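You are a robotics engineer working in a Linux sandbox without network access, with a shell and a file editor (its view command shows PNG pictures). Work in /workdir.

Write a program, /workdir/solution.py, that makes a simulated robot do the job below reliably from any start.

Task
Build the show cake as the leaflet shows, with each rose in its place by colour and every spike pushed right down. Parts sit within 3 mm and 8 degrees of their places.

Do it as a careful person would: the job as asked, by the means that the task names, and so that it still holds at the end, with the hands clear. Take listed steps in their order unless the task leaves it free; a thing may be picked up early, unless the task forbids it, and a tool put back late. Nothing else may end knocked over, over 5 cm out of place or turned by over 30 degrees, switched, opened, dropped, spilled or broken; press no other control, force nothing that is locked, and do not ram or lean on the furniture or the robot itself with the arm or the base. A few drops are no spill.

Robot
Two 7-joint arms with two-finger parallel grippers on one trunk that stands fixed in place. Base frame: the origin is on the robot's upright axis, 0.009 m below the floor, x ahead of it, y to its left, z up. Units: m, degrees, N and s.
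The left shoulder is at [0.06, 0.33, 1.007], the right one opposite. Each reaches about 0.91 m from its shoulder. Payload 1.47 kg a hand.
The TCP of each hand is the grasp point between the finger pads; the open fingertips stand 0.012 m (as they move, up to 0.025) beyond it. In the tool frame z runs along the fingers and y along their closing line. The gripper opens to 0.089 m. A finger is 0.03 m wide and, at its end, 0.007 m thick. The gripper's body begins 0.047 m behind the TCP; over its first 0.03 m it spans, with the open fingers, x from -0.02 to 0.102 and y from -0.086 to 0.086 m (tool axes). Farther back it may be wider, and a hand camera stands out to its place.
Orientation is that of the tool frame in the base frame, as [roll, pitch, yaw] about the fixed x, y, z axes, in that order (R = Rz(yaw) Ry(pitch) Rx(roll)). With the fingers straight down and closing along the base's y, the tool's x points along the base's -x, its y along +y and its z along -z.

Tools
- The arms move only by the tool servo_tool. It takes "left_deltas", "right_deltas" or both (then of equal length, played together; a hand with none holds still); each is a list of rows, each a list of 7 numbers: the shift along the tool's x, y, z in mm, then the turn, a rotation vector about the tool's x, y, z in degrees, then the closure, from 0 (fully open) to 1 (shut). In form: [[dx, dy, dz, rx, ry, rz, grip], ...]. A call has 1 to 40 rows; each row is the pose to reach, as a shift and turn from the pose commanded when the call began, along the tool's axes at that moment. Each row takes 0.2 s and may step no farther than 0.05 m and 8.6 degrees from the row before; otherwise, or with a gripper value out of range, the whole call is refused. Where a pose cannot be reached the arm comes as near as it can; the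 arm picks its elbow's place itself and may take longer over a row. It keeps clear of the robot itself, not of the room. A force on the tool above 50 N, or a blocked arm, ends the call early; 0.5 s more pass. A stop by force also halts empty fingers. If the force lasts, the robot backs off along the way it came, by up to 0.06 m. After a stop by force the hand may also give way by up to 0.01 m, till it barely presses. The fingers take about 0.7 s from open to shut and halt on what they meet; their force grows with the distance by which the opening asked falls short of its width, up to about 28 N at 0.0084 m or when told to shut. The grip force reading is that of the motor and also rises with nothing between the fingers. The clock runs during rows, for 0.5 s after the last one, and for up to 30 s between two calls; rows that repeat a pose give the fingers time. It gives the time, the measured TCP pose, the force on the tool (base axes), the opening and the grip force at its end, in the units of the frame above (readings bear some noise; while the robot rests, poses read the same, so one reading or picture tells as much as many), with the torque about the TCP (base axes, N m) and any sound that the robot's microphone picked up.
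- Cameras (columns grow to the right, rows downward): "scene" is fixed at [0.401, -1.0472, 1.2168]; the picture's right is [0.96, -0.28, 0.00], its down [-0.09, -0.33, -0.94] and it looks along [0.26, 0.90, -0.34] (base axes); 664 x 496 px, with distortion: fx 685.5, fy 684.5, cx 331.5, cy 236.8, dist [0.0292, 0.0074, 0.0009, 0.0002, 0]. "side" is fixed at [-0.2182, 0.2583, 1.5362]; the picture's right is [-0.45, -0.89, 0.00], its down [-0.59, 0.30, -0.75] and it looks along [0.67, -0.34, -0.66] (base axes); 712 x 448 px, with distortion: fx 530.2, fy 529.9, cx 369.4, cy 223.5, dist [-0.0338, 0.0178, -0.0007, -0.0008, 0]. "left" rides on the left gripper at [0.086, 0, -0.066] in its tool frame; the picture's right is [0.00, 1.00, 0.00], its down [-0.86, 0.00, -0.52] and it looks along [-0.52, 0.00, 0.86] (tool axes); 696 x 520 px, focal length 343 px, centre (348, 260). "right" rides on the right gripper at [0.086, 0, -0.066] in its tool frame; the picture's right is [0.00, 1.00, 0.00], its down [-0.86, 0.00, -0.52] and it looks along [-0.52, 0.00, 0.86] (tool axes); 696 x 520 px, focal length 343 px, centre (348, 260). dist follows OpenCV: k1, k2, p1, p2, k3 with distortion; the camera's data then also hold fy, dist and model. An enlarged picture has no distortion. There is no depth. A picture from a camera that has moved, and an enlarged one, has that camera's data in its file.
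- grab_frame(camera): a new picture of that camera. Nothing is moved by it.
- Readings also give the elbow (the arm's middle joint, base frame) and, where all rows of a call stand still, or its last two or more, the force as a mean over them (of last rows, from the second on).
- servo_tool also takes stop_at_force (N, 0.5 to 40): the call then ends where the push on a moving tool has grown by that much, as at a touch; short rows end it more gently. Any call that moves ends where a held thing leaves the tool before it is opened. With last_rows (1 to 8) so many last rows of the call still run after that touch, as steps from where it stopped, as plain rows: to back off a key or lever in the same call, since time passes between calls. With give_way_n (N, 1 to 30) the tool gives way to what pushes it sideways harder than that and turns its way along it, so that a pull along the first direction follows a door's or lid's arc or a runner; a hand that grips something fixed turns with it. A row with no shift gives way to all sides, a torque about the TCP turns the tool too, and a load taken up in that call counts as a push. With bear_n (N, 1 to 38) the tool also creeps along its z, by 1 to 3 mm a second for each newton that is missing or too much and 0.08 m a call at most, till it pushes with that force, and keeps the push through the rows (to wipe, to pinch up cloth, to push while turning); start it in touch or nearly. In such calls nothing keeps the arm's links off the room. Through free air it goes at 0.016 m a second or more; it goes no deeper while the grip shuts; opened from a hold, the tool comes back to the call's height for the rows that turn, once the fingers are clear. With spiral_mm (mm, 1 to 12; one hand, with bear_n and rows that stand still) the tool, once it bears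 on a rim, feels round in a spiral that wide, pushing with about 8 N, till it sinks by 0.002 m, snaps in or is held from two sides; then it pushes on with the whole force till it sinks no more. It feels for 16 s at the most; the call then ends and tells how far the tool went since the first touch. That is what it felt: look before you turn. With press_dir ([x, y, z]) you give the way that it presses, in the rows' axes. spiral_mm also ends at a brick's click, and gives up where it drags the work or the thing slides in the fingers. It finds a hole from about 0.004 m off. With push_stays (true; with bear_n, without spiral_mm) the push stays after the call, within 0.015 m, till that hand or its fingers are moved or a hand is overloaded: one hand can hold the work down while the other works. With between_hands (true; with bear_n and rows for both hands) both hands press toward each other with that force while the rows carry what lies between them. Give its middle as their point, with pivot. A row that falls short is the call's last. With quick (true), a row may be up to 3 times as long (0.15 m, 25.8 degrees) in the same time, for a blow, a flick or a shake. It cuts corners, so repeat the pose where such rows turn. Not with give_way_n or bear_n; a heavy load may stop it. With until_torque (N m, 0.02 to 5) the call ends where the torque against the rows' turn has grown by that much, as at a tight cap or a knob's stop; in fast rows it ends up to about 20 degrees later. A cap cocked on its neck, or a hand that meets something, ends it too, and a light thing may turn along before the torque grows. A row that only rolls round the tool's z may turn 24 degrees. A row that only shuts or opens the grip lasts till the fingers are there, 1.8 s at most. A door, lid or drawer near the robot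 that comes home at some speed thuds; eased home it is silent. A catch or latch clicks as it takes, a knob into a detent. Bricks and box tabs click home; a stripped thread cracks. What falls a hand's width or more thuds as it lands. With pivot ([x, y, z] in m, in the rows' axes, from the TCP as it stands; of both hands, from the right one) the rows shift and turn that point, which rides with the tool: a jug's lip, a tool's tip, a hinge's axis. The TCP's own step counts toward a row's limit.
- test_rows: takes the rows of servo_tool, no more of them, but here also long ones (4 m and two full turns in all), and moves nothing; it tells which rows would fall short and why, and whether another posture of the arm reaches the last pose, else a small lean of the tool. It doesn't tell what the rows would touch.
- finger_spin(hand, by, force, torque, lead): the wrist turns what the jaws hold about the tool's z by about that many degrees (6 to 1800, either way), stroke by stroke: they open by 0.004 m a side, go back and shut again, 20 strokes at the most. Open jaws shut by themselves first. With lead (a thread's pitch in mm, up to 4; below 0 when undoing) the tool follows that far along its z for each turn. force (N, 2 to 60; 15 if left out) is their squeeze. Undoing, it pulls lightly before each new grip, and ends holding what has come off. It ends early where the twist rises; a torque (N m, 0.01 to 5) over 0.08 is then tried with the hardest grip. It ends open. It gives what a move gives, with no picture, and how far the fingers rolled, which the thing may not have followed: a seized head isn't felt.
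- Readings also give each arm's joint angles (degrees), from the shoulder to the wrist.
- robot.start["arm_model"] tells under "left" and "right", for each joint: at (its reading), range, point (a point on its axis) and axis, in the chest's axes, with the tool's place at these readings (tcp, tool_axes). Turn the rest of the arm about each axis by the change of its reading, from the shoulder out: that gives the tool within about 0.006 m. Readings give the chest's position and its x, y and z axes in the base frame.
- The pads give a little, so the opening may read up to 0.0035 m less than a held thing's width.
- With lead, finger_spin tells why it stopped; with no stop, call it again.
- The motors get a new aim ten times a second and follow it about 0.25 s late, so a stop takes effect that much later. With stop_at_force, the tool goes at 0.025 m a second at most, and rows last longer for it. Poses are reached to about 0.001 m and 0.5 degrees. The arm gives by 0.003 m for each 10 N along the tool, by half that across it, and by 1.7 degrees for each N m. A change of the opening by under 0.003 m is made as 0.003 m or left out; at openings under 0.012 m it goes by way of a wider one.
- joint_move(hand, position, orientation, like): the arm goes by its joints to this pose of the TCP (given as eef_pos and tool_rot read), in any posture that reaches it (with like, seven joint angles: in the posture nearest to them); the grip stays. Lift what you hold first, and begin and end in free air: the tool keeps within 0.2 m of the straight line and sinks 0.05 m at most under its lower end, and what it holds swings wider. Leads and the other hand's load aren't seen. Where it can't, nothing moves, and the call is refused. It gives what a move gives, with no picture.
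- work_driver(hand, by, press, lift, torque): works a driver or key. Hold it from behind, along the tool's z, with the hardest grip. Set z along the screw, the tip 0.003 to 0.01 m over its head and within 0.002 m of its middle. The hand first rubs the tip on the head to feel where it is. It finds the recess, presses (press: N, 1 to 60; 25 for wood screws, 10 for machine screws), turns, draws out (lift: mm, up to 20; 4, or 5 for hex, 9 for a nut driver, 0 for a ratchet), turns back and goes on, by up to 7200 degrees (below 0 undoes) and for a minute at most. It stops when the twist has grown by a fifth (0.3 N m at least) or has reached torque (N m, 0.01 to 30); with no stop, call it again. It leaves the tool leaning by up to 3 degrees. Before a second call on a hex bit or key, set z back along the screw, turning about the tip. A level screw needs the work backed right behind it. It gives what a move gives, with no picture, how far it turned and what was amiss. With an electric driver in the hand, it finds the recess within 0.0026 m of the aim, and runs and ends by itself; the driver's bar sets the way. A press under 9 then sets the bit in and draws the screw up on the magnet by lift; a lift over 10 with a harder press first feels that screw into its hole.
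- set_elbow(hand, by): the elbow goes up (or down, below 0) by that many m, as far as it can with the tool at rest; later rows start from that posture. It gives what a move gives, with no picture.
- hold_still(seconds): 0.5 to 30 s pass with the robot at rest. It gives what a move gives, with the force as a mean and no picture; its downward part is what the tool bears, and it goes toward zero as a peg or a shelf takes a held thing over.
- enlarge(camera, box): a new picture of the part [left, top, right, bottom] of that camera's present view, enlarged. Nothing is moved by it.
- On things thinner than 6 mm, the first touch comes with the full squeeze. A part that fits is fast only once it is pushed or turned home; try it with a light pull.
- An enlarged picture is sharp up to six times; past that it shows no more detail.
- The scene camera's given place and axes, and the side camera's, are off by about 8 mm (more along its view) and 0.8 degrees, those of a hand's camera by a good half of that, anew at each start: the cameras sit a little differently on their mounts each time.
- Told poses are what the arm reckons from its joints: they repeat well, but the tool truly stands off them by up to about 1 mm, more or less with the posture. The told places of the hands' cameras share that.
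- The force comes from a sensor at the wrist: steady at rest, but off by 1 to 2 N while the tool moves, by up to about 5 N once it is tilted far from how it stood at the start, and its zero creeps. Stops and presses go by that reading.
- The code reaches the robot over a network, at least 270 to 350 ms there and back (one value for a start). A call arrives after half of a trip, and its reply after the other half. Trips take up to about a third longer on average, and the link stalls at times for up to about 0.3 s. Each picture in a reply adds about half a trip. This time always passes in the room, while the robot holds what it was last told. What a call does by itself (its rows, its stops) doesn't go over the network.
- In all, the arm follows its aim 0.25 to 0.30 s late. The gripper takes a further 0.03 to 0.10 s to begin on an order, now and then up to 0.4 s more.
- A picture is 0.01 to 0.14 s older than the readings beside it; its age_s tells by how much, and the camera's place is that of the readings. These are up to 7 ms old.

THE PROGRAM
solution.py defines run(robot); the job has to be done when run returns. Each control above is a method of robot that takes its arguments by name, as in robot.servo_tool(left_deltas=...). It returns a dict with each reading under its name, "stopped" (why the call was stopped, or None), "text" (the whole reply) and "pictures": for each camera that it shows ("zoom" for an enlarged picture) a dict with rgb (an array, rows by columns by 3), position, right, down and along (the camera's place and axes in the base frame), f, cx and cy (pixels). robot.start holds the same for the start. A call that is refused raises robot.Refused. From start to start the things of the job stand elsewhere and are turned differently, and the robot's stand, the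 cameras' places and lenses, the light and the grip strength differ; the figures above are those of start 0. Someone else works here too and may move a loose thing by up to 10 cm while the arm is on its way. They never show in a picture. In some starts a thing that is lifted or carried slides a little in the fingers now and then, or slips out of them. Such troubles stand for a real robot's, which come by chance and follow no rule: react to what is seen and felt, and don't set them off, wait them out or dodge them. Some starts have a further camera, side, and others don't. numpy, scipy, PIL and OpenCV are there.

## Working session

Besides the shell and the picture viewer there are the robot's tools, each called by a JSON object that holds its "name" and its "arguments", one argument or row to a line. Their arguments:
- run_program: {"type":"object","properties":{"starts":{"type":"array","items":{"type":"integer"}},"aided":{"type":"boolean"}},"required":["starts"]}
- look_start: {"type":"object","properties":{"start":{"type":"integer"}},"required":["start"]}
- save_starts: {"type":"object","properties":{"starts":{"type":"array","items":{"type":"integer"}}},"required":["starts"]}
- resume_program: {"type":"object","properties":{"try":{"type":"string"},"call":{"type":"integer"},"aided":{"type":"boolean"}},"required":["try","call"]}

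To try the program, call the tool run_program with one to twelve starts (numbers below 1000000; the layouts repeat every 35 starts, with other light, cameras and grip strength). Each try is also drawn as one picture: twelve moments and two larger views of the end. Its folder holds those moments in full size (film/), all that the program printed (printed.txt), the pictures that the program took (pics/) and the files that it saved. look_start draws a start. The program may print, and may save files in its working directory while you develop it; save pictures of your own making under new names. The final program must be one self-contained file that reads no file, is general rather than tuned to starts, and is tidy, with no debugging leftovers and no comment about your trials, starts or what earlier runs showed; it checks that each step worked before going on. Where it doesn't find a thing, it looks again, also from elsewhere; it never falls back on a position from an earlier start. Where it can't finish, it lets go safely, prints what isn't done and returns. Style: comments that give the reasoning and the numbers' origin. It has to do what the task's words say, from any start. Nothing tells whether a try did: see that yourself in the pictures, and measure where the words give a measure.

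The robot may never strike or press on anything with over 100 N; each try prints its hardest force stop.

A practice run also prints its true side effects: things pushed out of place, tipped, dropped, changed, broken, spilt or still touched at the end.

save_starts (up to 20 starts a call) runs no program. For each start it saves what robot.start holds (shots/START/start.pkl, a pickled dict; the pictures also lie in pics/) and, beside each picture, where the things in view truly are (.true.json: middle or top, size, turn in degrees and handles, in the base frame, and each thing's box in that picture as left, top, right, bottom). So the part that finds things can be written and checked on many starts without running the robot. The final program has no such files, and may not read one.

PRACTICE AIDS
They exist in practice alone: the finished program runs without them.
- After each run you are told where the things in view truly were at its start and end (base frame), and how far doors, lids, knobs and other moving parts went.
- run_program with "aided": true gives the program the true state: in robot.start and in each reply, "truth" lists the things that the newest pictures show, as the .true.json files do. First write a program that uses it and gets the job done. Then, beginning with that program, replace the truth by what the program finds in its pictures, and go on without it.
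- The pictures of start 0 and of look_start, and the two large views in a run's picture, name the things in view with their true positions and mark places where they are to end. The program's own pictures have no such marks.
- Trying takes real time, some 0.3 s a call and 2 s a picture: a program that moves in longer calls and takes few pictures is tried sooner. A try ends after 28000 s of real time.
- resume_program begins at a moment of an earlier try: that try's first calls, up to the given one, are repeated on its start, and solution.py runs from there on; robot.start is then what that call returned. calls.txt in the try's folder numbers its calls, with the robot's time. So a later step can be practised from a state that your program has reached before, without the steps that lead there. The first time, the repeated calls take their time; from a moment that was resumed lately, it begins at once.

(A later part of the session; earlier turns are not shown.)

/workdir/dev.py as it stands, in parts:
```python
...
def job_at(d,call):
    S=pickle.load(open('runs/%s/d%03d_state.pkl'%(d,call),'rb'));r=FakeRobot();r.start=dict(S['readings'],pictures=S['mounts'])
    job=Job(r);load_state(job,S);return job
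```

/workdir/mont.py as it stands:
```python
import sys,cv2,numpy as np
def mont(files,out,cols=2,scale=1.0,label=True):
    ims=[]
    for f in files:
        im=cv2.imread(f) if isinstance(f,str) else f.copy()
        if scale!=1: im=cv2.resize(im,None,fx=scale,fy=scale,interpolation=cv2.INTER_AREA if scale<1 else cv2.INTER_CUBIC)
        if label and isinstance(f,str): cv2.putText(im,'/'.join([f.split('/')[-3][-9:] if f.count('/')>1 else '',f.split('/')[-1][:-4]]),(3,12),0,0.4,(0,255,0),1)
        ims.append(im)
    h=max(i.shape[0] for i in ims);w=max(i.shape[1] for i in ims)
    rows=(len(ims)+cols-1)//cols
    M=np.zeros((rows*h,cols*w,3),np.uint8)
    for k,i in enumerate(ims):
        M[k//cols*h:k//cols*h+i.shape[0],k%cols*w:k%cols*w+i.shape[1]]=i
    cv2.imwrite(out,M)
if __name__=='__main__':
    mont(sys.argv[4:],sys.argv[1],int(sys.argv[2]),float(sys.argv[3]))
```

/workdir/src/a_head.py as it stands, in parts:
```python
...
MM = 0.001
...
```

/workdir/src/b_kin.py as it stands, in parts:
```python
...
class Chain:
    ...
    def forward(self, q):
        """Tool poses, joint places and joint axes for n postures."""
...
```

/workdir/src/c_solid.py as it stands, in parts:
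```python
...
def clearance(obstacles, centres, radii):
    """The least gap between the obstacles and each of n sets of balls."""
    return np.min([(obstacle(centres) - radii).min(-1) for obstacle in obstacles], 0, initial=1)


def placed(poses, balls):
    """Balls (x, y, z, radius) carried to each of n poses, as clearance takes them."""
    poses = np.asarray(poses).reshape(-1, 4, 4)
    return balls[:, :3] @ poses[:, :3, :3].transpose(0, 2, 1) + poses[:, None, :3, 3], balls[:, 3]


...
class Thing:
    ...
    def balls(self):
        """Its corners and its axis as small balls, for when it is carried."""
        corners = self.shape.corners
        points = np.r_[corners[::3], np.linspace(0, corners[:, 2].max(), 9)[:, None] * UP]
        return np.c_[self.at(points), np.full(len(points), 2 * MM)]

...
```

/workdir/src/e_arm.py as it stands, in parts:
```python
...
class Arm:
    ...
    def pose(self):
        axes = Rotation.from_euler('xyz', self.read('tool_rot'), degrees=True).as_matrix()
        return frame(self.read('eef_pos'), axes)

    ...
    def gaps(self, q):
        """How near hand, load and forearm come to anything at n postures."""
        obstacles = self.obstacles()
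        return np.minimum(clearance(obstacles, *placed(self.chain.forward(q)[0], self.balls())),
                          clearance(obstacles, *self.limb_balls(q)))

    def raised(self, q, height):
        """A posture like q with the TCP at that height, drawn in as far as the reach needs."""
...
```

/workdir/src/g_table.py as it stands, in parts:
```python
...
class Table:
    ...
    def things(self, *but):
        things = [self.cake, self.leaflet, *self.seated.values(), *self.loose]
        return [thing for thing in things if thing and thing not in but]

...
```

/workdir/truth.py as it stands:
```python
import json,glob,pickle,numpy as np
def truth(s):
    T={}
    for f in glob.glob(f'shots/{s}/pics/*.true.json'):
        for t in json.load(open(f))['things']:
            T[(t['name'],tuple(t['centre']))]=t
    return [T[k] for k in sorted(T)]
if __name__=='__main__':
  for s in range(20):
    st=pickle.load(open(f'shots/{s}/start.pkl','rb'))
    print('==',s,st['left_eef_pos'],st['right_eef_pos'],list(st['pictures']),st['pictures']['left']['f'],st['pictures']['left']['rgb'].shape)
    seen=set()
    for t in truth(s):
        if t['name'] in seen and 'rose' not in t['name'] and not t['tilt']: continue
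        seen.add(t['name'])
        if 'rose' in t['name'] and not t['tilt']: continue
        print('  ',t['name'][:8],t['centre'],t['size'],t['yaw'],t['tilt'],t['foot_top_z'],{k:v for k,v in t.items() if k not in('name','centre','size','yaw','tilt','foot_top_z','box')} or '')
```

```bash
cd /workdir && cat src/f_holes.py src/g_table.py; cat exp/dbg.py dev.py lg.sh build.sh rep.py
```

```text
# ------------------------------------ calibration on the large tier's holes

def dark_spots(view, height):
    """Places at that height where a small dark spot lies on pale icing."""
    rgb = cv2.GaussianBlur(view.rgb, (0, 0), 0.8)
    scale = view.f / max(view.eye[2] - height, 0.05)
    size = int(22 * MM * scale) | 1  # about twice the widest rim
    ground = cv2.morphologyEx(rgb, cv2.MORPH_CLOSE, np.ones((size, size), np.uint8)).astype(float)
    pale = (ground[..., 2] > 0.72 * ground[..., 0]) & (ground[..., 2] > 60)
    dark = (rgb[..., 2] < 0.78 * ground[..., 2]) & pale
    _, _, stats, middles = cv2.connectedComponentsWithStats(dark.astype(np.uint8))
    width, tall, area = stats[1:, 2:].T
    keep = (area > (2.2 * MM * scale) ** 2) & (np.maximum(width, tall) < size) & (area > 0.45 * width * tall)
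    largest = np.argsort(-area[keep])[:120]
    return view.at_height(middles[1:][keep][largest], height)


def match_pattern(spots, pattern, sizes, tolerance=3 * MM):
    """Lay a pattern of holes over spots: (how many it meets, middle, yaw, size)."""
    seen, model = spots[:, 0] + 1j * spots[:, 1], pattern[:, 0] + 1j * pattern[:, 1]
    best = (0, None, 0, 1)
    for a, b in itertools.combinations(model, 2):
        factors = (seen[None] - seen[:, None]) / (b - a)
        first, second = np.nonzero((abs(factors) > sizes[0]) & (abs(factors) < sizes[1]))
        if not len(first):
            continue
        factors = factors[first, second]
        middles = seen[first] - factors * a
        misses = abs((middles[:, None] + factors[:, None] * model)[:, :, None] - seen).min(2)
        scores = np.clip(1 - (misses / tolerance) ** 4, 0, 1).sum(1)
        i = np.argmax(scores)
        if scores[i] > best[0]:
            best = (scores[i], np.array([middles[i].real, middles[i].imag, spots[0, 2]]),
                    np.degrees(np.angle(factors[i])), abs(factors[i]))
    return best


def rim_middle(view, place, radius, reach=5 * MM):
    """The pixel of the middle of a hole's gold rim near place, or None.

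    The icing is redrawn as if seen from straight above, so that the rim is a circle.
    Gold and hole are both dark in blue light, so the rim's outer edge is the border.
    """
    pitch = radius / 30
    steps = np.arange(-(1.5 * radius + reach), 1.5 * radius + reach, pitch)
    cells = place + np.stack([*np.meshgrid(steps, steps), np.zeros((len(steps),) * 2)], -1)
    blue = cv2.GaussianBlur(sample(view.rgb[..., 2], view.project(cells)), (0, 0), 1.0)
    usable = view.shows(cells, 0)
    if usable.mean() < 0.3:
        return None
    dark = (blue < 0.7 * np.percentile(blue[usable], 60)) | ~usable
    for outline in cv2.findContours(dark.astype(np.uint8), cv2.RETR_EXTERNAL, cv2.CHAIN_APPROX_NONE)[0]:
        hull = cv2.convexHull(outline)
        moments = cv2.moments(hull)
        size = np.sqrt(moments['m00'] / np.pi)
        if not 0.75 < size / 30 < 1.3 or cv2.minEnclosingCircle(hull)[1] > 1.2 * size:
            continue
        middle = np.array([moments['m10'], moments['m01']]) / moments['m00'] * pitch + steps[0]
        if norm(middle) < reach:
            return view.project(place + np.r_[middle, 0])
    return None


def spot_large_tier(view, height):
    """The large tier, roughly, if the picture shows at least seven of its nine holes."""
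    spots = dark_spots(view, height)
    if len(spots) < 7:
        return None
    count, middle, yaw, size = match_pattern(spots, np.r_[ROSE_HOLES, PILLAR_HOLES], (0.8, 1.2))
    if count < 6.5:
        return None
    return Thing(LARGE_TIER, level(np.r_[middle - size * LARGE_TOP * UP, yaw]), size)


def sight_holes(arm, tier):
    """Look at the large tier's holes from all round: (view, hole, pixel) for each one seen.

    Rolls tell the camera's place across the tool, leans its place along it, and
    near against far views tell the tier's size.
    """
    stations = [(0, 25, -140, 0.42), (70, 35, -110, 0.27), (0, 8, -70, 0.22), (-60, 35, -40, 0.28),
                (0, 25, 0, 0.42), (0, 40, 0, 0.22), (70, 35, 50, 0.28), (0, 10, 90, 0.22),
                (-50, 33, 130, 0.3)]
    top = tier.at(LARGE_TOP * UP)
    home = heading(arm.chain.shoulder - top)
    sightings = []
    for azimuth, tilt, roll, distance in stations:
        poses, costs = [], []
        for nearer, extra in itertools.product(range(6), (0, -25, 25)):
            ray = unit(direction(home + azimuth, tilt) + 0.15 * nearer * direction(home))
            eye = along(top + ray * distance, ray) @ turn('z', home + 90 + roll + extra)
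            poses.append(eye @ turn('x', 172) @ inverse(arm.camera))
            costs.append(0.7 * nearer + abs(extra) / 50)
        try:
            arm.travel_to_any(arm.choose(poses, np.array(costs)))
        except Setback:
            continue
        view = arm.close_up(top, 0.14)
        found = spot_large_tier(view, top[2])
        if not found:
            continue
        if not sightings:
            bare = found.at(ring(0.035, range(0, 360, 10), LARGE_TOP))
            for picture in (view, arm.picture()):
                arm.icing[picture.lens] = np.median(sample(picture.rgb, picture.project(bare)), 0)
        for rim in LARGE_RIMS:
            pixel = rim_middle(view, found.at(rim.middle), found.size * rim.half[0])
            if pixel is not None:
                sightings.append((view, rim.middle, pixel))
    if len(sightings) < 35:
        raise Setback(f'the {arm.side} camera does not see the large tier well enough')
    return sightings


def calibrate(arms, sightings, tier):
    """Fit both cameras' mounts to the sightings; gives the large tier at its true pose and size."""
    # The mounts are off by some 4 mm (7 along the view) and 0.3 degrees about each axis.
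    usual = np.r_[4 * MM, 4 * MM, 7 * MM, np.radians([0.3] * 3)]

    def misses_mm(x):
        errors = x[5:].reshape(-1, 6)
        for arm, error in zip(arms, errors):
            arm.mount_error = twist(error)
        places = apply(level(x), [x[4] * hole for _, hole, _ in sightings])
        misses = [(view.project(place) - pixel) / view.pixels_per_metre(place) / MM
                  for (view, _, pixel), place in zip(sightings, places)]
        return np.r_[np.ravel(misses), np.ravel(0.7 * errors / usual)]

    x = least_squares(misses_mm, np.r_[unlevel(tier.pose), tier.size, np.zeros(12)], x_scale='jac').x
    spread = np.percentile(np.abs(misses_mm(x)), 90)
    trace('calibration', x[:3] / MM, x[3:5], spread, len(sightings), *(x[5:].reshape(-1, 6) / usual))
    if spread > 1.5:  # the arms themselves are true to about 1 mm
        for arm in arms:
            arm.mount_error = np.eye(4)
        raise Setback('the pictures of the large tier disagree')
    return Thing(LARGE_TIER, level(x), x[4])


# ------------------------------------------------------------------- table

def textured_points(views):
    """Points in space that two pictures show alike."""
    sift, matcher = cv2.SIFT_create(1500), cv2.BFMatcher()
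    features = []
    for view in views:
        keys, codes = sift.detectAndCompute(view.rgb[..., 1], np.uint8(~view.mask(view.hands)))
        if len(keys) > 1:
            features.append((view.eye, view.rays([key.pt for key in keys]), codes))
    points = []
    for (eye_a, rays_a, codes_a), (eye_b, rays_b, codes_b) in itertools.combinations(features, 2):
        if norm(eye_a - eye_b) > 0.45:
            continue
        for best, second in matcher.knnMatch(codes_a, codes_b, 2):
            a, b = rays_a[best.queryIdx], rays_b[best.trainIdx]
            if best.distance < 0.8 * second.distance and angle(a, b) > 8:
                s, t = np.linalg.lstsq(np.c_[a, -b], eye_b - eye_a, rcond=None)[0]
                if min(s, t) > 0.15 and norm(eye_a + s * a - eye_b - t * b) < 4 * MM:
                    points.append(eye_a + s * a)
    return np.reshape(points, (-1, 3))


def find_leaflet(points, table):
    """The leaflet on its stand: 0.43 m wide, 0.28 m high, leaning back by 30 degrees."""
    points = points[(points[:, 2] > table + 0.01) & (points[:, 2] < table + 0.28)] - table * UP
    points = points[np.unique((points / 0.012).round(), axis=0, return_index=True)[1]]
    best = (0, None, None)
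    for azimuth in range(120, 240):
        local = apply(turn('z', -azimuth), points)
        feet = local[:, 0] + local[:, 2] * np.tan(np.radians(30))
        # High points count most: nothing else on the table is that tall.
        votes = np.clip(1 - ((feet - feet[:, None]) / 0.008) ** 2, 0, 1) @ local[:, 2]
        if votes.max(initial=0) > best[0]:
            foot = feet[np.argmax(votes)]
            best = (votes.max(), turn('z', azimuth) @ frame((foot, 0, table)), local[abs(feet - foot) < 0.008, 1])
    votes, pose, across = best
    if votes < 1.5:  # some 15 points
        return None
    starts = across[:, None]
    fullest = across[np.argmax(((across >= starts) & (across < starts + 0.42)).sum(1))]
    left, right = np.percentile(across[(across >= fullest) & (across < fullest + 0.42)], [2, 98]) / MM
    unseen = max(430 - (right - left), 20)
    trace('leaflet', pose[:3, 3], len(across), left, right, unseen)
    side = [(4, 0), (-158, 280), (-220, 280), (-220, 0)]
    corners = [(x, y, z) for x, z in side for y in (left - unseen, right + unseen)]
    return Thing(Shape([Piece(None, corners)]), pose)


def rose_kind(rose, views):
    """Pink or red: pink petals have about a half of red in their colour, red ones over two thirds."""
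    cells = rose.at(rose.shape.core.middle + grid(*[(-6 * MM, 0, 6 * MM)] * 3))
    red, green, _, _ = np.concatenate([shares(sample(view.rgb, view.project(cells)), view.arm.icing[view.lens])
                                       for view in views], 1)
    petals = green <= max(0.29, green.min())
    trace('   redness', np.median(red[petals]))
    return PINK_ROSE if np.median(red[petals]) < 0.585 else RED_ROSE


def views_of(point, views):
    """The five nearest pictures that show a point. From over 0.75 m a part has too few pixels."""
    views = [view for view in views if view.shows(point, 10) and norm(view.eye - point) < 0.75
             and not hidden(point[None], view.eye, view.hands)[0]]
    return sorted(views, key=lambda view: norm(view.eye - point))[:5]


def alike(kind, things):
    """The things of that kind, with pink and red roses as one."""
    return [thing for thing in things if thing.shape is kind or {thing.shape, kind} == {PINK_ROSE, RED_ROSE}]


Place = collections.namedtuple('Place', 'name kind tier mouth')
HEART_PLACE = Place('the heart', HEART, SMALL_TIER, (0, 0, POST_TOP))
TIER_PLACE = Place('the small tier', SMALL_TIER, LARGE_TIER, (0, 0, LARGE_TOP + 70 * MM))  # the pegs' tips

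# The leaflet's steps, in its order. Within a step the order is free.
STEPS = [
    [Place(f'rose {i + 1} ({kind.name})', kind, LARGE_TIER, tuple(ROSE_HOLES[i]))
     for i, kind in enumerate([PINK_ROSE, RED_ROSE, YELLOW_ROSE, RED_ROSE, PINK_ROSE])],
    [Place(f'pillar {i + 1}', PILLAR, LARGE_TIER, tuple(hole)) for i, hole in enumerate(PILLAR_HOLES)],
    [TIER_PLACE],
    [HEART_PLACE],
    [Place(f'candle {i + 1}', CANDLE, SMALL_TIER, tuple(hole)) for i, hole in enumerate(CANDLE_HOLES)]]
PLACES = [place for step in STEPS for place in step]
ODD_TILTS = (15, 30, 45, 60, 75, 105, 120, 135, 155)  # of a part that leans on something


class Table:
    """What is known of the things on the table."""

    def __init__(self):
        self.cake = None  # the large tier
        self.seated = {}  # the parts on it, by place
        self.loose = []  # the other parts, and the block and the rack that hold them
        self.leaflet, self.print_marks = None, np.zeros((0, 3))
        self.unseen = [floor_at(0.95)]  # until it has looked, a hand stays about as high as it starts
        self.borne = np.zeros((0, 3))  # where things have stood, so that there is table
        self.phantoms = []  # what looked like a part from afar, but not from near

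    @property
    def height(self):
        return self.cake.pose[2, 3]

    @property
    def skyline(self):
        """The tallest loose thing, a pillar in its rack, is 0.11 m high at the most."""
        return self.height + 0.115 if self.cake else 0

    def things(self, *but):
        things = [self.cake, self.leaflet, *self.seated.values(), *self.loose]
        return [thing for thing in things if thing and thing not in but]

    def obstacles(self, *but):
        # The slender parts can lean a little in their holes.
        things = [padded(thing, 1.5 * MM * (thing.shape in (CANDLE, HEART))) for thing in self.things(*but)]
        # The fingertips may graze the table, or they would not get round a lying candle.
        floor = self.unseen or [floor_at(min([self.height] + [thing.foot for thing in but]) - MM)]
        return things + floor

    def tier(self, place):
        return self.cake if place.tier is LARGE_TIER else self.seated[TIER_PLACE]

    def mouth(self, place):
        return self.tier(place).at(place.mouth)

    def home(self, place):
        """The part of that place as it should end up."""
        pose = frame(self.mouth(place) - self.cake.size * place.kind.spike * UP, self.cake.pose[:3, :3])
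        return Thing(place.kind, pose, self.cake.size)

    def follow_cake(self, views):
        """If the large tier was moved, find it again with all that is on it."""
        whole = [self.cake, *self.seated.values()]

        def after(move):
            return [thing.posed(move @ thing.pose) for thing in whole]

        def settled(move, blur):
            doubt = [2 * blur, 2 * blur, 0, 0, 0, 2]
            return best_move(after(move), views, [], move @ self.cake.pose, doubt, blur) @ move

        middle, reach = self.cake.middle, np.array([0.2, 0.2, 0])
        views = sorted(views, key=lambda view: norm(view.project(middle) - view.centre))[:5]
        share = agreement(whole, views, [])[0]
        trace('cake', share)
        if share < 0.6:
            spot = next(spots(LARGE_TIER, views, [], middle - reach, middle + reach), middle)
            pose = settled(frame(spot - middle), 0.03) @ self.cake.pose
            moves = pose @ turn('z', np.arange(-60, 60, 2.5)) @ inverse(self.cake.pose)
            move = settled(max(moves, key=lambda m: agreement(after(m), views, [], 3 * MM)[0]), 3 * MM)
            trace('cake moved?', unlevel(move @ self.cake.pose) - unlevel(self.cake.pose), agreement(after(move), views, [])[0])
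            if agreement(after(move), views, [])[0] > share + 0.1:
                for thing in whole:
                    thing.pose = move @ thing.pose

    def hints(self, kind, count, views):
        """Where to look for things of a kind, and at which tilts, from the likely to the rare."""
        origin, core, tilts = self.cake.pose[:3, 3], kind.core.middle * UP, kind.rests or (0,)
        if kind in (PILLAR, HEART):
            for rack, hole in itertools.product(alike(RACK, self.loose), RACK_HOLES):
                yield rack.at(hole + core - kind.spike * UP), (0,)
< truncated lines 300-304 >
...     rounds = [(low, tilts) if 'rose' in kind.name else (upright, (0,))] * 2
        if kind.rests:
            rounds += [(low, tilts), (upstairs, tilts), (low, ODD_TILTS), (upstairs, ODD_TILTS)]
        for box, tilts in rounds:
            bases = (LARGE_TIER, SMALL_TIER) if box is upstairs else (BLOCK, RACK) if kind.rests else ()
            known = [thing for thing in self.things() if thing.shape not in bases]
            for spot in itertools.islice(spots(kind, views, known, *box), count + 3):
                yield spot, tilts

    def fits(self, kind, count, views, guesses):
        """Things of a kind, fitted at the guesses and then at the hints, each with its share."""
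        def rated(thing):
            share, length = agreement([thing], views_of(thing.middle, views), self.things(), kind.blur / 2)
            trace('   spot', kind.name, thing.middle, round(thing.tilt), round(share, 2), round(length))
            return thing, share * (length > 100)

        for guess in guesses:
            if near := views_of(guess.middle, views):
                if kind.rests:
                    yield rated(refined(guess, near, self.things(), 3 * MM))
                else:  # a holder is as dark as its shadow, and a sheen can all but hide it
                    yield guess, rated(guess)[1] + 0.25
        tried = set()
        for spot, tilts in self.hints(kind, count, views):
            near, others = views_of(spot, views), self.things()
            if len(near) > 1 and (*spot, tilts) not in tried and clearance(others, spot[None], 0) > 0:
                tried.add((*spot, tilts))
                yield rated(searched(kind, self.cake.size, spot, near, others, self.height, tilts))

    def find(self, kind, count, views, guesses):
        """Add plainly seen things to the loose ones, up to count. Gives the doubtful ones, best first."""
        doubtful = []
        for thing, share in self.fits(kind, count, views, guesses):
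            if share < 0.33 or any(map(thing.overlaps, self.things() + alike(kind, self.phantoms))):
                continue
            if kind is RED_ROSE:
                thing.shape = rose_kind(thing, views_of(thing.middle, views))
            # Much in the room is white, and one side of a holder alone fits fairly well.
            if share < (0.62 if kind is PILLAR else 0.5 if kind.rests else 0.85):
                doubtful.append((share, thing))
                continue
            trace('found', thing.shape.name, thing.middle, round(thing.tilt), share)
            self.loose.append(thing)
            if len(alike(kind, self.loose)) >= count:
                return []
        return best_first(doubtful)

    def under_candles(self):
        """The two ways in which the block can lie under its row of candles."""
        row = sorted((part.middle for part in alike(CANDLE, self.loose)), key=lambda middle: middle[1])
        if len(row) != len(CANDLE_HOLES):
            return []
        pose = level(np.r_[np.mean(row, 0)[:2], self.height, heading(row[-1] - row[0])])
        return [Thing(BLOCK, pose @ turn('z', side) @ frame((0, -55 * MM * self.cake.size, 0)), self.cake.size)
                for side in (0, 180)]

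    def update(self, views, held):
        """Find everything that is neither on the cake nor in a hand."""
        self.follow_cake(views)
        self.print_marks = np.r_[self.print_marks, textured_points(views)]
        self.leaflet = find_leaflet(self.print_marks, self.height)
        wanted = collections.Counter(place.kind for place in PLACES if place not in self.seated)
        wanted.subtract(held)
        wanted[RED_ROSE] += wanted[PINK_ROSE]  # these are found together and told apart later
        wanted[BLOCK] = wanted[RACK] = 1
        earlier, self.unseen, doubtful = self.loose, [], {}
        self.loose = [thing for thing in earlier if len(views_of(thing.middle, views)) < 2]
        for kind in (SMALL_TIER, CANDLE, BLOCK, RACK, PILLAR, RED_ROSE, HEART, YELLOW_ROSE):
            if len(alike(kind, self.loose)) < wanted[kind]:
                guesses = alike(kind, earlier) + (self.under_candles() if kind is BLOCK else [])
                doubtful[kind] = self.find(kind, wanted[kind], views, guesses)
                self.loose += doubtful[kind][:not kind.rests]
        for thing in (self.cake, *self.loose):
            self.borne = np.r_[self.borne, thing.at(thing.shape.corners)]
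        # The doubtful parts come last, so that they take no plain one's place.
        for kind, things in doubtful.items():
            for thing in things:
                if len(alike(kind, self.loose)) < wanted[kind] and not any(map(thing.overlaps, self.things())):
                    trace('doubtful', thing.shape.name, thing.middle, round(thing.tilt))
                    self.loose.append(thing)

    def free_spots(self, part, near):
        """A few bare spots of the table, well off its edge."""
        sides = ConvexHull(self.borne[:, :2]).equations
        cells = self.cake.pose[:3, 3] + grid(np.arange(-0.3, 0.3, 0.01), np.arange(-0.6, 0.6, 0.01), [0.005])
        cells = cells[(cells[:, :2] @ sides[:, :2].T + sides[:, 2]).max(1) < -0.02]
        room = clearance(self.things(part), cells[:, None], part.size * part.shape.radius)
        merit = np.minimum(room, 0.05) - 0.1 * abs(norm((cells - near)[:, :2]) - 0.45)
        chosen = []
        for i in np.argsort(-merit):
            if room[i] > 0.005 and len(chosen) < 3 and all(norm(cells[i] - spot) > 0.06 for spot in chosen):
                chosen.append(cells[i])
        return chosen




import pickle, time
np.set_printoptions(precision=3,suppress=True,linewidth=250)
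LOG=None;COUNT=[0];T0=time.time()
def fmt(x):
    if isinstance(x,(float,np.floating)): return '%.2f'%x
    if isinstance(x,np.ndarray): return '['+' '.join(('%.3f' if abs(x).max()<1.3 and len(x)==3 and x[2]>.65 and x[0]>.15 else '%.1f')%v for v in x.ravel())+']'
    if isinstance(x,tuple): return '('+' '.join(map(fmt,x))+')'
    return str(x)
def trace(*a):
    global LOG
    if LOG is None: LOG=open('log.txt','w')
    print(*map(fmt,a),file=LOG,flush=True)
def trace_call(arm,name,args,reply):
    COUNT[0]+=1
    if name in('enlarge','grab_frame'): return
    trace('      #%d'%COUNT[0],'t%d/%d'%(arm.readings['time'],time.time()-T0),arm.side[0],name[:5],arm.pose[:3,3],'lean%d'%angle(arm.pose[:3,2],-UP),'w%.1f'%(arm.opening/MM),arm.read('ft_force'),('STOP '+reply['stopped'][:70]) if reply['stopped'] else '')
def trace_plan(name,p,part):
    if not p: return trace('plan',name,'NONE',part.middle,part.tilt)
    g=inverse(p.grasp.pose)
    trace('plan',name,p.arm.side,part.middle,'tilt%d'%part.tilt,'cost',p.cost,'beta%d'%np.degrees(np.arctan2(g[0,2],-g[2,2])),'lean%d'%angle(p.tool[:3,2],-UP),'open',p.opening/MM)
def plain(x):
    if isinstance(x,View):
        return ('VIEW',dict(rgb=cv2.imencode('.png',x.rgb,[cv2.IMWRITE_PNG_COMPRESSION,1])[1],f=x.f,centre=x.centre,told=x.told,pose=x.pose,lens=x.lens,icing=x.arm.icing,side=x.arm.side,hands=[(round(2*abs(h.shape.pieces[0].corners[:,1]).min()/MM),h.pose) for h in x.hands]))
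    if isinstance(x,Thing): return ('THING',x.shape.name if isinstance(x.shape,Kind) else [p.corners for p in x.shape.pieces],x.pose,x.size)
    if isinstance(x,dict):return {k:plain(v) for k,v in x.items()}
    if isinstance(x,(list,tuple)):return [plain(v) for v in x]
    return x
def trace_dump(name,**k): pickle.dump(plain(k),open('d%03d_%s.pkl'%(COUNT[0],name),'wb'))
def overlay(v,things,others=()):
    im=np.ascontiguousarray(v.rgb[...,::-1])
    for t in things:
        if not isinstance(t.shape,Kind):
            for p in t.shape.pieces: cv2.polylines(im,[cv2.convexHull(np.clip(v.project(t.at(p.corners)),-9e3,9e3).astype(np.int32))],1,(255,0,0))
            continue
        for p in v.project(Outline(v,[t],[x for x in others if x is not t]).points): cv2.circle(im,tuple(map(int,(p*16).round())),14 if v.lens=='wide' else 28,(0,255,0),-1,cv2.LINE_AA,4)
    return im
def trace_fit(name,views,things,others,*more):
    if name!='survey':
        trace(name,'@%d'%COUNT[0],things[-1].shape.name,*[(lambda a:'%s:%.2f/%d'%(v.arm.side[0],*a))(agreement(things[:1],[v],[o for o in others if o is not things[0]])) for v in views],*more)
        trace_dump(name,views=views,things=things,others=others)
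    for i,v in enumerate(views): cv2.imwrite('o%03d_%s%d.jpg'%(COUNT[0],name,i),overlay(v,things,others))
STATE=None
def trace_state(job):
    T=job.table;trace('state @%d'%COUNT[0])
    trace_dump('state',arms=[dict(mount_error=a.mount_error,icing=a.icing,closure=a.closure,held=a.held,held_width=a.held_width) for a in job.arms],
       table=dict(cake=T.cake,loose=T.loose,leaflet=T.leaflet,print_marks=T.print_marks,borne=T.borne),seated={p.name:t for p,t in T.seated.items()},count=COUNT[0],
       readings={k:v for k,v in job.left.readings.items() if k!='pictures'},mounts={a.side:dict(a.robot.start['pictures'][a.side],rgb=np.zeros(a.robot.start['pictures'][a.side]['rgb'].shape[:2]+(0,),np.uint8)) for a in job.arms})
def load_state(job,S):
    K={k.name:k for k in (PINK_ROSE,RED_ROSE,YELLOW_ROSE,PILLAR,CANDLE,HEART,SMALL_TIER,LARGE_TIER,BLOCK,RACK)}
    def un(x):
        if isinstance(x,tuple) and x and x[0]=='THING': return Thing(K[x[1]] if isinstance(x[1],str) else Shape([Piece(None,c/MM) for c in x[1]]),x[2],x[3])
        if isinstance(x,dict):return {k:un(v) for k,v in x.items()}
        if isinstance(x,list):return [un(v) for v in x]
        return x
    S=un(S)
    for a,d in zip(job.arms,S['arms']): a.__dict__.update(d)
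    job.table.__dict__.update(S['table']);job.table.unseen=[];job.table.seated={p:S['seated'][p.name] for p in PLACES if p.name in S['seated']};COUNT[0]=S['count']
def trace_resume(job):
    if STATE:
        import base64;load_state(job,pickle.loads(base64.b64decode(STATE)))
import glob,os,sys,json,types
for _f in sorted(glob.glob('/workdir/src/[a-z]_*.py')): exec(compile(open(_f).read(),_f,'exec'))
exec(open('/workdir/exp/dbg.py').read())
from mont import mont
from truth import truth
def trace(*a):
    if os.environ.get('TR'): print(*map(fmt,a))
class FakeArm:
    def __init__(s,err=None): s.mount_error=np.eye(4) if err is None else err; s.icing={'wide':np.array([150.,162,165]),'zoom':np.array([150.,162,165])}
KINDS={k.name:k for k in (PINK_ROSE,RED_ROSE,YELLOW_ROSE,PILLAR,CANDLE,HEART,SMALL_TIER,LARGE_TIER,BLOCK,RACK)}
def unplain(x):
    if isinstance(x,tuple) and x and x[0]=='VIEW':
        d=dict(x[1]);v=View.__new__(View);pose=d.pop('pose');v.__dict__.update(d);v.rgb=cv2.imdecode(v.rgb,1)
        v.extent=np.array(v.rgb.shape[1::-1]);v.shift=np.zeros(3);v.arm=FakeArm(inverse(v.told)@pose)
        if 'icing' in d: v.arm.icing=d['icing'];v.hands=[Thing(hand_shape(o),p) for o,p in d['hands']]
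        else: v.lens='zoom' if 'side' not in d and v.f>500 else 'wide';v.hands=[Thing(hand_shape(round(v.opening/MM)),v.tool)]
        return v
    if isinstance(x,tuple) and x and x[0]=='THING': return Thing(KINDS[x[1]] if isinstance(x[1],str) else Shape([Piece(None,c/MM) for c in x[1]]),x[2],x[3])
    if isinstance(x,dict):return {k:unplain(v) for k,v in x.items()}
    if isinstance(x,list):return [unplain(v) for v in x]
    return x
def data(d,f='data'):
    D=unplain(pickle.load(open(f'{d}/{f}.pkl','rb')))
    if isinstance(D,dict) and 'err' in D:
        ic=apply(D['pose'],ring(.04,range(0,360,20),.087*D['s']))
        for side in('left','right'):
            for lens,V in(('zoom',D['cal'][side]),('wide',[v for v in D['survey'] if v.side==side])):
                c=np.median(np.concatenate([sample(v.rgb,v.project(ic))[v.shows(ic)&~hidden(ic,v.eye,v.hands)] for v in V]),0)
                for v in V: v.lens=lens;v.arm.icing[lens]=c
    return D
def bgr(v): return np.ascontiguousarray(v.rgb[...,::-1])
def draw(v,things,others=(),scale=1,im=None,col=(0,255,0)):
    if im is None: im=cv2.resize(bgr(v),None,fx=scale,fy=scale,interpolation=cv2.INTER_CUBIC)
    for t in things:
        if not any(p.colour for p in t.shape.pieces):
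            for p in t.shape.pieces: cv2.polylines(im,[cv2.convexHull(np.clip(v.project(t.at(p.corners))*scale,-9e3,9e3).astype(np.int32))],1,(255,0,0))
            continue
        o=Outline(v,[t],[x for x in others if x is not t])
        for p in (v.project(o.points)+.5)*scale-.5: cv2.circle(im,tuple((p*16).round().astype(int)),14,col,-1,cv2.LINE_AA,4)
    return im
def true_things(n,s):
    out=[];T=truth(n%35);tb=[t for t in T if 'large' in t['name']][0]['foot_top_z'][0]
    for t in T:
        k=[k for nm,k in KINDS.items() if all(w in t['name'] for w in nm.split())][0]
        th=Thing(k,level([*t['centre'],t['yaw']])@frame(-s*k.middle),s);th.true=t;out.append(th)
    return out
class FakeRobot:
    class Refused(Exception): pass
def arms_for(n,table):
    r=FakeRobot();r.start=pickle.load(open(f'/workdir/shots/{n%35}/start.pkl','rb'));rd=dict(r.start)
    L,R=Arm(r,'left',rd,table),Arm(r,'right',rd,table);L.other,R.other=R,L
    return L,R
def gdesc(p,part):
    if not p: return 'NONE'
    g=p.grasp.pose;return '%s %.1f b%d lean%d'%(p.arm.side[0],p.cost,round(angle(g[:3,2],-UP)),angle(p.tool[:3,2],-UP))
def surveys(pat='*'):
    """(label, n, views, cake, seated dict)"""
    for f in sorted(glob.glob(f'runs/{pat}/data.pkl')+glob.glob(f'runs/{pat}/d*_survey.pkl')):
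        d,b=os.path.split(f);n=int(d.split('start')[1])
        if int(d.split('/')[1][:3])<8: continue
        D=data(d,b[:-4])
        if 'survey' in D:
            if D['survey']: yield d[5:],n,D['survey'],Thing(LARGE_TIER,D['pose'],D['s']),{}
        elif 'cake' in D: yield d[5:]+'/'+b[:4],n,D['views'],D['cake'],{[p for p in PLACES if p.name==nm][0]:t for nm,t in zip(D['places'],D['seated'])}
def holders(n,cake):
    s=cake.size;TT=true_things(n,s);out=[]
    cd=[t for t in TT if t.shape is CANDLE];m=np.mean([t.middle for t in cd],0)
    if len(cd)==4: out.append(Thing(BLOCK,level([*m[:2],cake.pose[2,3],cd[0].true['yaw']])@frame((0,-.055*s,0)),s))
    cd=[t for t in TT if t.shape in(PILLAR,HEART)];m=np.mean([t.middle for t in cd],0)
    if len(cd)==5: out.append(Thing(RACK,level([*m[:2],cake.pose[2,3],cd[0].true['yaw']]),s))
    return out
def job_at(d,call):
    S=pickle.load(open('runs/%s/d%03d_state.pkl'%(d,call),'rb'));r=FakeRobot();r.start=dict(S['readings'],pictures=S['mounts'])
    job=Job(r);load_state(job,S);return job
# usage: sh lg.sh RUN [extra exclude]
grep -v "^      #\|^   spot\|^   redness\|anchor\|above\|^found\|^state\|^last\|slid?\|${2:-zzzz}" runs/$1/log.txt | cut -c1-150 | uniq
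cat src/[a-z]_*.py exp/dbg.py > solution.py; python3 -c "import ast;ast.parse(open('solution.py').read())"; d=old/b$(date +%d%H%M%S); mkdir -p $d; cp src/*.py $d; date
def rep(f,a,b,cnt=1):
    s=open(f).read(); assert s.count(a)>=1,('missing',a[:60]); assert cnt!=1 or s.count(a)==1,('many',a[:60]); open(f,'w').write(s.replace(a,b))
def between(f,a,b,new):
    s=open(f).read(); i=s.index(a); j=s.index(b,i+1) if b else len(s); open(f,'w').write(s[:i]+new+s[j:])
```

```bash
cd /workdir && ls runs/015_start9/*state.pkl | tail -14; grep -v "^   spot\|anchor\|^found" runs/015_start9/log.txt | tail -75 | cut -c1-170; sed -n 155,170p src/g_table.py
```

```text
runs/015_start9/d124_state.pkl
runs/015_start9/d151_state.pkl
runs/015_start9/d181_state.pkl
runs/015_start9/d203_state.pkl
runs/015_start9/d236_state.pkl
runs/015_start9/d266_state.pkl
runs/015_start9/d296_state.pkl
runs/015_start9/d331_state.pkl
runs/015_start9/d366_state.pkl
runs/015_start9/d409_state.pkl
runs/015_start9/d446_state.pkl
runs/015_start9/d489_state.pkl
runs/015_start9/d525_state.pkl
runs/015_start9/d587_state.pkl
      #539 t1142/1058 r joint [0.623 -0.324 1.055] lean0 w8.8 [0.2 -1.1 -0.4] 
      #540 t1145/1060 r joint [0.496 -0.336 1.151] lean9 w8.8 [0.1 -1.2 -0.2] 
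      #541 t1149/1063 r joint [0.403 -0.062 1.151] lean9 w8.8 [0.3 -1.1 -0.5] 
      #542 t1151/1065 r joint [0.568 0.065 1.055] lean0 w8.8 [0.1 -1.2 -0.1] 
      #543 t1152/1066 r joint [0.568 0.065 1.043] lean0 w8.8 [0.5 -0.9 -0.5] 
      #544 t1155/1070 r servo [0.577 0.051 1.022] lean0 w8.8 [0.4 -1.1 -0.6] 
      #546 t1158/1074 l joint [0.610 0.155 1.057] lean50 w14.0 [-1.1 -1.1 -0.8] 
   slid? 38.99 (38.92 0.27) (38.92 0.27) (38.87 0.28)
      #548 t1161/1078 l joint [0.467 0.200 1.277] lean50 w14.0 [-0.8 -1.7 -0.7] 
      #549 t1163/1080 l joint [0.505 0.194 1.276] lean46 w14.0 [-1.1 -0.6 1.0] 
      #550 t1165/1081 l joint [0.505 0.195 1.099] lean47 w14.0 [-0.9 -0.1 1.0] 
   slid? 87.76 (88.19 0.52) (88.19 0.52) (88.18 0.54)
held @551 candle r:0.58/13 l:0.80/67 l:0.90/69 [0.768 -0.855 1.010] 0.17 0.00
      #552 t1168/1084 r servo [0.576 0.051 1.016] lean0 w8.8 [0.2 -1.0 -0.3] 
      #553 t1169/1085 r servo [0.576 0.050 1.014] lean0 w8.8 [0.6 -1.1 -0.4] 
      #554 t1172/1091 r servo [0.576 0.050 1.008] lean0 w8.8 [0.0 -1.0 -0.5] STOP stopped in row 10 (right hand): the force on the tool changed by as mu
   depth 3.56 of 12.21 [-0.4 -0.7] [0.0 -1.0 -0.5]
      #555 t1173/1095 r servo [0.576 0.050 1.011] lean0 w8.8 [0.3 -1.3 -2.0] 
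      #556 t1176/1103 r servo [0.568 0.066 1.043] lean0 w8.8 [0.3 -1.0 -0.4] 
      #557 t1178/1106 r servo [0.577 0.050 1.021] lean0 w8.8 [0.3 -1.3 -0.5] 
   slid? 68.47 (63.15 1.54) (46.55 4.05) (47.03 1.62)
      #560 t1182/1114 l joint [0.505 0.194 1.277] lean46 w14.0 [-1.0 -0.5 1.1] 
      #561 t1184/1116 l joint [0.467 0.202 1.277] lean50 w14.0 [-0.8 -1.4 -0.4] 
      #562 t1186/1118 l joint [0.610 0.157 1.058] lean50 w14.0 [-1.0 -1.2 -0.7] 
   slid? 111.20 (111.05 0.21) (111.09 0.24) (110.63 0.28)
      #564 t1190/1122 l joint [0.436 0.549 1.153] lean10 w14.0 [-0.5 0.1 0.8] 
      #565 t1195/1125 l joint [0.437 0.548 1.151] lean10 w14.0 [-0.5 0.2 0.7] 
      #566 t1197/1127 l joint [0.440 0.123 1.103] lean46 w14.0 [-0.9 0.4 2.6] 
   slid? 124.48 (123.36 0.34) (123.81 0.34) (123.18 0.32)
      #568 t1202/1132 l joint [0.470 0.103 1.043] lean48 w14.0 [-0.5 -0.2 2.2] 
   slid? 135.18 (135.43 0.29) (135.17 0.27) (135.00 0.29)
held @569 candle r:0.00/0 l:0.90/119 l:0.57/112 l:0.49/53 l:0.69/20 [-1.0 1.8 0.3] 0.28 0.00
      #570 t1205/1136 r servo [0.577 0.049 1.017] lean0 w8.8 [0.4 -1.0 -0.5] 
      #571 t1206/1138 r servo [0.577 0.050 1.013] lean0 w8.8 [0.5 -1.0 -0.4] 
      #572 t1209/1144 r servo [0.577 0.050 1.008] lean0 w8.8 [0.1 -0.7 0.1] STOP stopped in row 9 (right hand): the force on the tool changed by as muc
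   depth 2.68 of 12.21 [-0.5 0.3] [0.1 -0.7 0.1]
      #573 t1210/1148 r servo [0.577 0.049 1.013] lean0 w8.8 [0.2 -0.9 -0.4] 
      #574 t1212/1151 r servo [0.580 0.049 1.015] lean0 w8.8 [0.2 -0.8 -0.6] 
      #575 t1213/1153 r servo [0.579 0.049 1.014] lean0 w8.8 [0.3 -0.8 -0.4] 
      #576 t1215/1157 r servo [0.579 0.050 1.011] lean0 w8.8 [0.2 -0.8 0.2] STOP stopped in row 7 (right hand): the force on the tool changed by as muc
   depth -0.22 of 12.21 [-0.1 0.6] [0.2 -0.8 0.2]
      #577 t1216/1159 r servo [0.579 0.050 1.015] lean0 w8.8 [0.1 -1.0 -0.3] 
      #578 t1217/1160 r servo [0.579 0.051 1.016] lean0 w8.8 [0.2 -1.1 -0.4] 
      #579 t1218/1161 r servo [0.578 0.051 1.014] lean0 w8.8 [0.4 -1.1 -0.1] 
      #580 t1221/1166 r servo [0.578 0.052 1.011] lean0 w8.8 [0.3 -1.0 0.3] STOP stopped in row 7 (right hand): the force on the tool changed by as muc
   depth -0.32 of 12.21 [-0.2 0.7] [0.3 -1.0 0.3]
      #581 t1222/1169 r servo [0.578 0.051 1.015] lean0 w8.8 [0.3 -1.0 -0.2] 
      #582 t1223/1170 r servo [0.577 0.051 1.016] lean0 w8.8 [0.5 -1.0 -0.6] 
      #583 t1224/1172 r servo [0.576 0.052 1.013] lean0 w8.8 [0.4 -0.8 -0.2] 
      #584 t1228/1185 r servo [0.576 0.051 1.002] lean0 w8.8 [0.0 -1.6 0.2] STOP stopped in row 15 (right hand): the force on the tool changed by as mu
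      #585 t1230/1191 r servo [0.576 0.051 1.002] lean0 w8.8 [-0.1 -1.6 3.8] 
   depth 8.68 of 12.21 [0.0 -0.4] [-0.1 -1.6 3.8]
      #586 t1232/1197 r servo [0.576 0.051 1.002] lean0 w16.8 [0.4 -1.0 -0.4] 
      #587 t1235/1198 r servo [0.576 0.052 1.040] lean0 w16.8 [0.2 -1.1 -0.5] 
SETBACK the right arm finds no way out
state @587
SETBACK the right arm finds no way out
state @587
SETBACK the right arm finds no way out
state @587
SETBACK the right arm finds no way out
state @587
SETBACK the right arm finds no way out
state @587
SETBACK the right arm finds no way out
state @587
SETBACK the right arm finds no way out
state @587
SETBACK the right arm finds no way out
state @587
SETBACK the right arm finds no way out
state @587
SETBACK the right arm finds no way out
state @587
SETBACK the right arm finds no way out

    def hints(self, kind, count, views):
        """Where to look for things of a kind, and at which tilts, from the likely to the rare."""
        origin, core, tilts = self.cake.pose[:3, 3], kind.core.middle * UP, kind.rests or (0,)
        if kind in (PILLAR, HEART):
            for rack, hole in itertools.product(alike(RACK, self.loose), RACK_HOLES):
                yield rack.at(hole + core - kind.spike * UP), (0,)
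        # Upright on the table or in a holder, then lying, fallen on the cake, or leaning on something.
        upright, low = (origin + [(-0.32, -0.68, a), (0.4, 0.68, b)]
                        for a, b in ((core[2], core[2] + 0.02 * bool(kind.rests)), (0.006, 0.055)))
        upstairs = origin + [(-0.13, -0.13, 0.085), (0.13, 0.13, 0.3)]
        rounds = [(low, tilts) if 'rose' in kind.name else (upright, (0,))] * 2
        if kind.rests:
            rounds += [(low, tilts), (upstairs, tilts), (low, ODD_TILTS), (upstairs, ODD_TILTS)]
        for box, tilts in rounds:
            bases = (LARGE_TIER, SMALL_TIER) if box is upstairs else (BLOCK, RACK) if kind.rests else ()
```

```bash
cd /workdir && cat > t4.py <<'E'
from dev import *
job=job_at('015_start9',587)
R,L=job.right,job.left
print(np.degrees(R.joints),np.degrees(L.joints),R.pose[:3,3],L.pose[:3,3])
print(R.gaps(R.joints), job.table.skyline)
for h in (1.06,1.08,1.1,1.13,1.16,1.2,1.25,1.3):
    r=R.raised(R.joints,h)
    if r:
        q=np.linspace(R.joints,r[0],12)
        print(h,R.chain.forward(r[0])[0][0,:3,3],np.round(R.gaps(q)/MM,1))
    else: print(h,None)
for t in job.table.things(): 
    print(getattr(t.shape,'name','?'),t.middle, clearance([t],*placed(R.pose,R.balls()))/MM)
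print(R.chain.forward(R.joints)[0][0]-R.pose)
E
timeout 500 python3 t4.py
```

```text
[ 36.5  39.1   0.5  49.6  -0.9  91.5 122.1] [ 14.9 -28.1  12.9 152.6 -23.9   7.3   2.4] [0.576 0.052 1.04 ] [0.47  0.104 1.043]
[0.002] 0.8476534639496258
1.06 [0.575 0.051 1.06 ] [2.2 2.2 2.3 2.4 2.4 2.4 2.5 3.  3.6 3.5 3.4 3.3]
1.08 [0.559 0.04  1.08 ] [ 2.2  0.8 -0.5 -1.9 -2.3 -3.8 -5.3 -3.6 -0.1  3.4  7.1 10.8]
1.1 [0.535 0.022 1.1  ] [ 2.2 -1.2 -3.5 -7.1 -3.4  0.4  4.4  9.9 14.8 17.6 16.7 16.8]
1.13 [0.535 0.022 1.13 ] [ 2.2 -1.  -3.1 -4.   4.  12.5 20.3 21.4 21.2 22.4 24.9 28.7]
1.16 [ 0.503 -0.002  1.16 ] [ 2.2 -2.6 -5.8  5.6 16.6 18.8 19.3 22.8 28.7 35.  39.3 38.8]
1.2 [ 0.455 -0.038  1.2  ] [ 2.2 -5.7  4.3 19.3 18.3 23.7 32.5 38.8 40.  44.7 54.1 62.1]
1.25 [ 0.398 -0.079  1.25 ] [ 2.2 -4.9 17.8 19.4 29.5 39.1 40.9 51.4 66.8 69.3 79.5 93.5]
1.3 None
large tier [0.578 0.021 0.778] [95.704]
? [ 0.932 -0.323  0.873] [197.274]
pink rose [0.517 0.109 0.824] [179.209]
red rose [0.482 0.066 0.824] [184.86]
yellow rose [0.472 0.012 0.824] [191.359]
red rose [ 0.491 -0.04   0.824] [196.683]
pink rose [ 0.533 -0.075  0.824] [201.988]
pillar [ 0.631 -0.023  0.847] [134.561]
pillar [0.623 0.074 0.847] [121.988]
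pillar [0.525 0.066 0.847] [121.989]
pillar [ 0.534 -0.031  0.847] [134.564]
small tier [0.579 0.021 0.935] [34.054]
heart [0.579 0.021 1.002] [5.621]
candle [ 0.582 -0.015  0.983] [49.054]
candle [0.616 0.024 0.983] [24.207]
candle [ 0.614 -0.377  0.793] [400.129]
block [ 0.558 -0.297  0.749] [279.671]
rack [0.653 0.35  0.749] [258.768]
candle [0.575 0.059 0.99 ] [4.236]
[[ 0.001  0.    -0.001 -0.001]
 [ 0.    -0.001 -0.002 -0.   ]
 [ 0.002  0.001  0.    -0.   ]
 [ 0.     0.     0.     0.   ]]
```

```bash
cd /workdir && sh lg.sh 015_start13 depth | head -48; ls runs/015_start13/o105*; python3 mont.py v/a.jpg 2 0.8 runs/015_start13/o105_inspect*.jpg
```

```text
refused joint_move was refused: it found no way there; nothing moved
calibration [497.5 -61.2 722.6] [-98.2 1.1] 0.48 140 [0.6 1.3 -1.4 -0.8 0.5 -0.0] [0.7 -0.2 0.5 0.3 -0.2 -0.2]
cake 0.81
leaflet [0.709 -0.100 0.723] 314 176.05 541.62 64.44
inspect @79 pink rose r:0.59/122 r:0.55/123 [-0.2 -0.3 -2.7] 3.77 0.72
plan rose 1 (pink rose) right [0.431 -0.336 0.758] tilt0 cost 0.63 beta0 lean0 open 42.32
held @93 pink rose r:0.66/137 l:0.70/54 [1.0 -0.0 -1.3] 0.16 0.00
check @100 pink rose r:0.70/121 l:0.68/117 [0.3 0.7 0.5] 0.06 0.00
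inspect @105 red rose r:0.72/103 r:0.59/90 [-6.1 -6.9 4.1] 6.44 66.53
plan rose 2 (red rose) right [0.460 -0.401 0.765] tilt66 cost 2.36 beta-36 lean30 open 42.32
SETBACK the red rose has been moved
cake 0.77
leaflet [0.709 -0.100 0.723] 378 169.30 546.08 53.23
inspect @149 red rose r:0.67/140 r:0.60/141 [0.1 0.2 -0.7] 3.71 6.85
plan rose 2 (red rose) right [0.529 -0.257 0.758] tilt0 cost 0.64 beta0 lean0 open 42.32
held @164 red rose r:0.61/134 l:0.67/66 [2.1 -1.5 -0.4] 4.44 0.31
check @171 red rose r:0.63/125 l:0.72/116 [0.2 0.7 -0.3] 0.01 -0.00
inspect @176 pink rose r:0.57/140 r:0.48/132 [2.4 1.2 -0.4] 7.47 14.31
inspect @178 pink rose r:0.63/131 r:0.45/132 r:0.55/145 [2.2 -1.7 -1.2] 7.47 0.42
plan rose 5 (pink rose) right [0.572 -0.427 0.745] tilt0 cost 0.78 beta0 lean0 open 42.32
SETBACK the pink rose has been moved
cake 0.73
leaflet [0.709 -0.100 0.723] 392 169.37 548.29 51.08
inspect @221 yellow rose r:0.68/123 r:0.76/120 [-1.4 1.0 -3.1] 11.78 7.40
plan rose 3 (yellow rose) right [0.399 -0.391 0.757] tilt0 cost 0.81 beta0 lean0 open 42.32
held @235 yellow rose r:0.70/131 l:0.75/53 [-0.2 -0.1 1.2] 4.94 0.13
pressed [0.1 0.5 -6.3]
check @250 yellow rose r:0.72/122 l:0.71/123 [-0.5 0.2 0.4] 0.03 -0.00
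inspect @255 red rose r:0.52/123 r:0.54/120 [3.9 2.3 -2.4] 23.03 3.00
inspect @257 red rose r:0.52/122 r:0.55/119 r:0.50/121 [3.9 2.4 -2.2] 23.03 3.88
plan rose 4 (red rose) right [0.466 -0.394 0.759] tilt0 cost 0.58 beta0 lean0 open 42.32
held @271 red rose r:0.64/140 l:0.66/64 [1.4 0.5 -1.1] 0.36 -0.00
check @278 red rose r:0.67/123 l:0.71/118 [0.3 0.5 -0.3] 0.05 -0.00
SETBACK the part for rose 5 (pink rose) is nowhere to be seen
cake 0.73
leaflet [0.709 -0.100 0.723] 404 169.18 548.82 50.36
inspect @318 pink rose r:0.62/171 r:0.54/164 [1.0 -0.0 1.3] 173.50 178.19
plan rose 5 (pink rose) NONE [0.578 -0.505 0.744] 178.19
plan relay right [0.578 -0.505 0.744] tilt178 cost 5.92 beta-120 lean58 open 42.32
inspect @339 pink rose l:0.68/165 l:0.75/169 [-2.9 6.7 -2.3] 90.19 90.89
plan rose 5 (pink rose) left [0.355 0.115 0.738] tilt90 cost 2.74 beta-24 lean67 open 42.32
held @354 pink rose l:0.60/135 r:0.74/80 [-1.2 -0.3 0.2] 0.29 0.00
check @361 pink rose l:0.64/120 r:0.64/116 [-0.1 -0.1 -0.1] 0.08 -0.00
inspect @366 pillar l:0.88/143 l:0.86/143 [-0.1 1.0 -0.8] 1.20 0.69
plan pillar 2 left [0.620 0.164 0.782] tilt0 cost 0.00 beta0 lean0 open 33.82
held @384 pillar l:0.74/179 r:0.90/168 r:0.80/123 [-0.0 -1.0 -0.3] 0.71 0.00
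check @391 pillar l:0.77/135 r:0.82/173 [-0.6 -0.2 -0.4] 0.49 -0.00
inspect @398 pillar l:0.70/170 l:0.77/151 [0.8 -0.0 -1.9] 1.15 0.91
runs/015_start13/o105_inspect0.jpg
runs/015_start13/o105_inspect1.jpg
```

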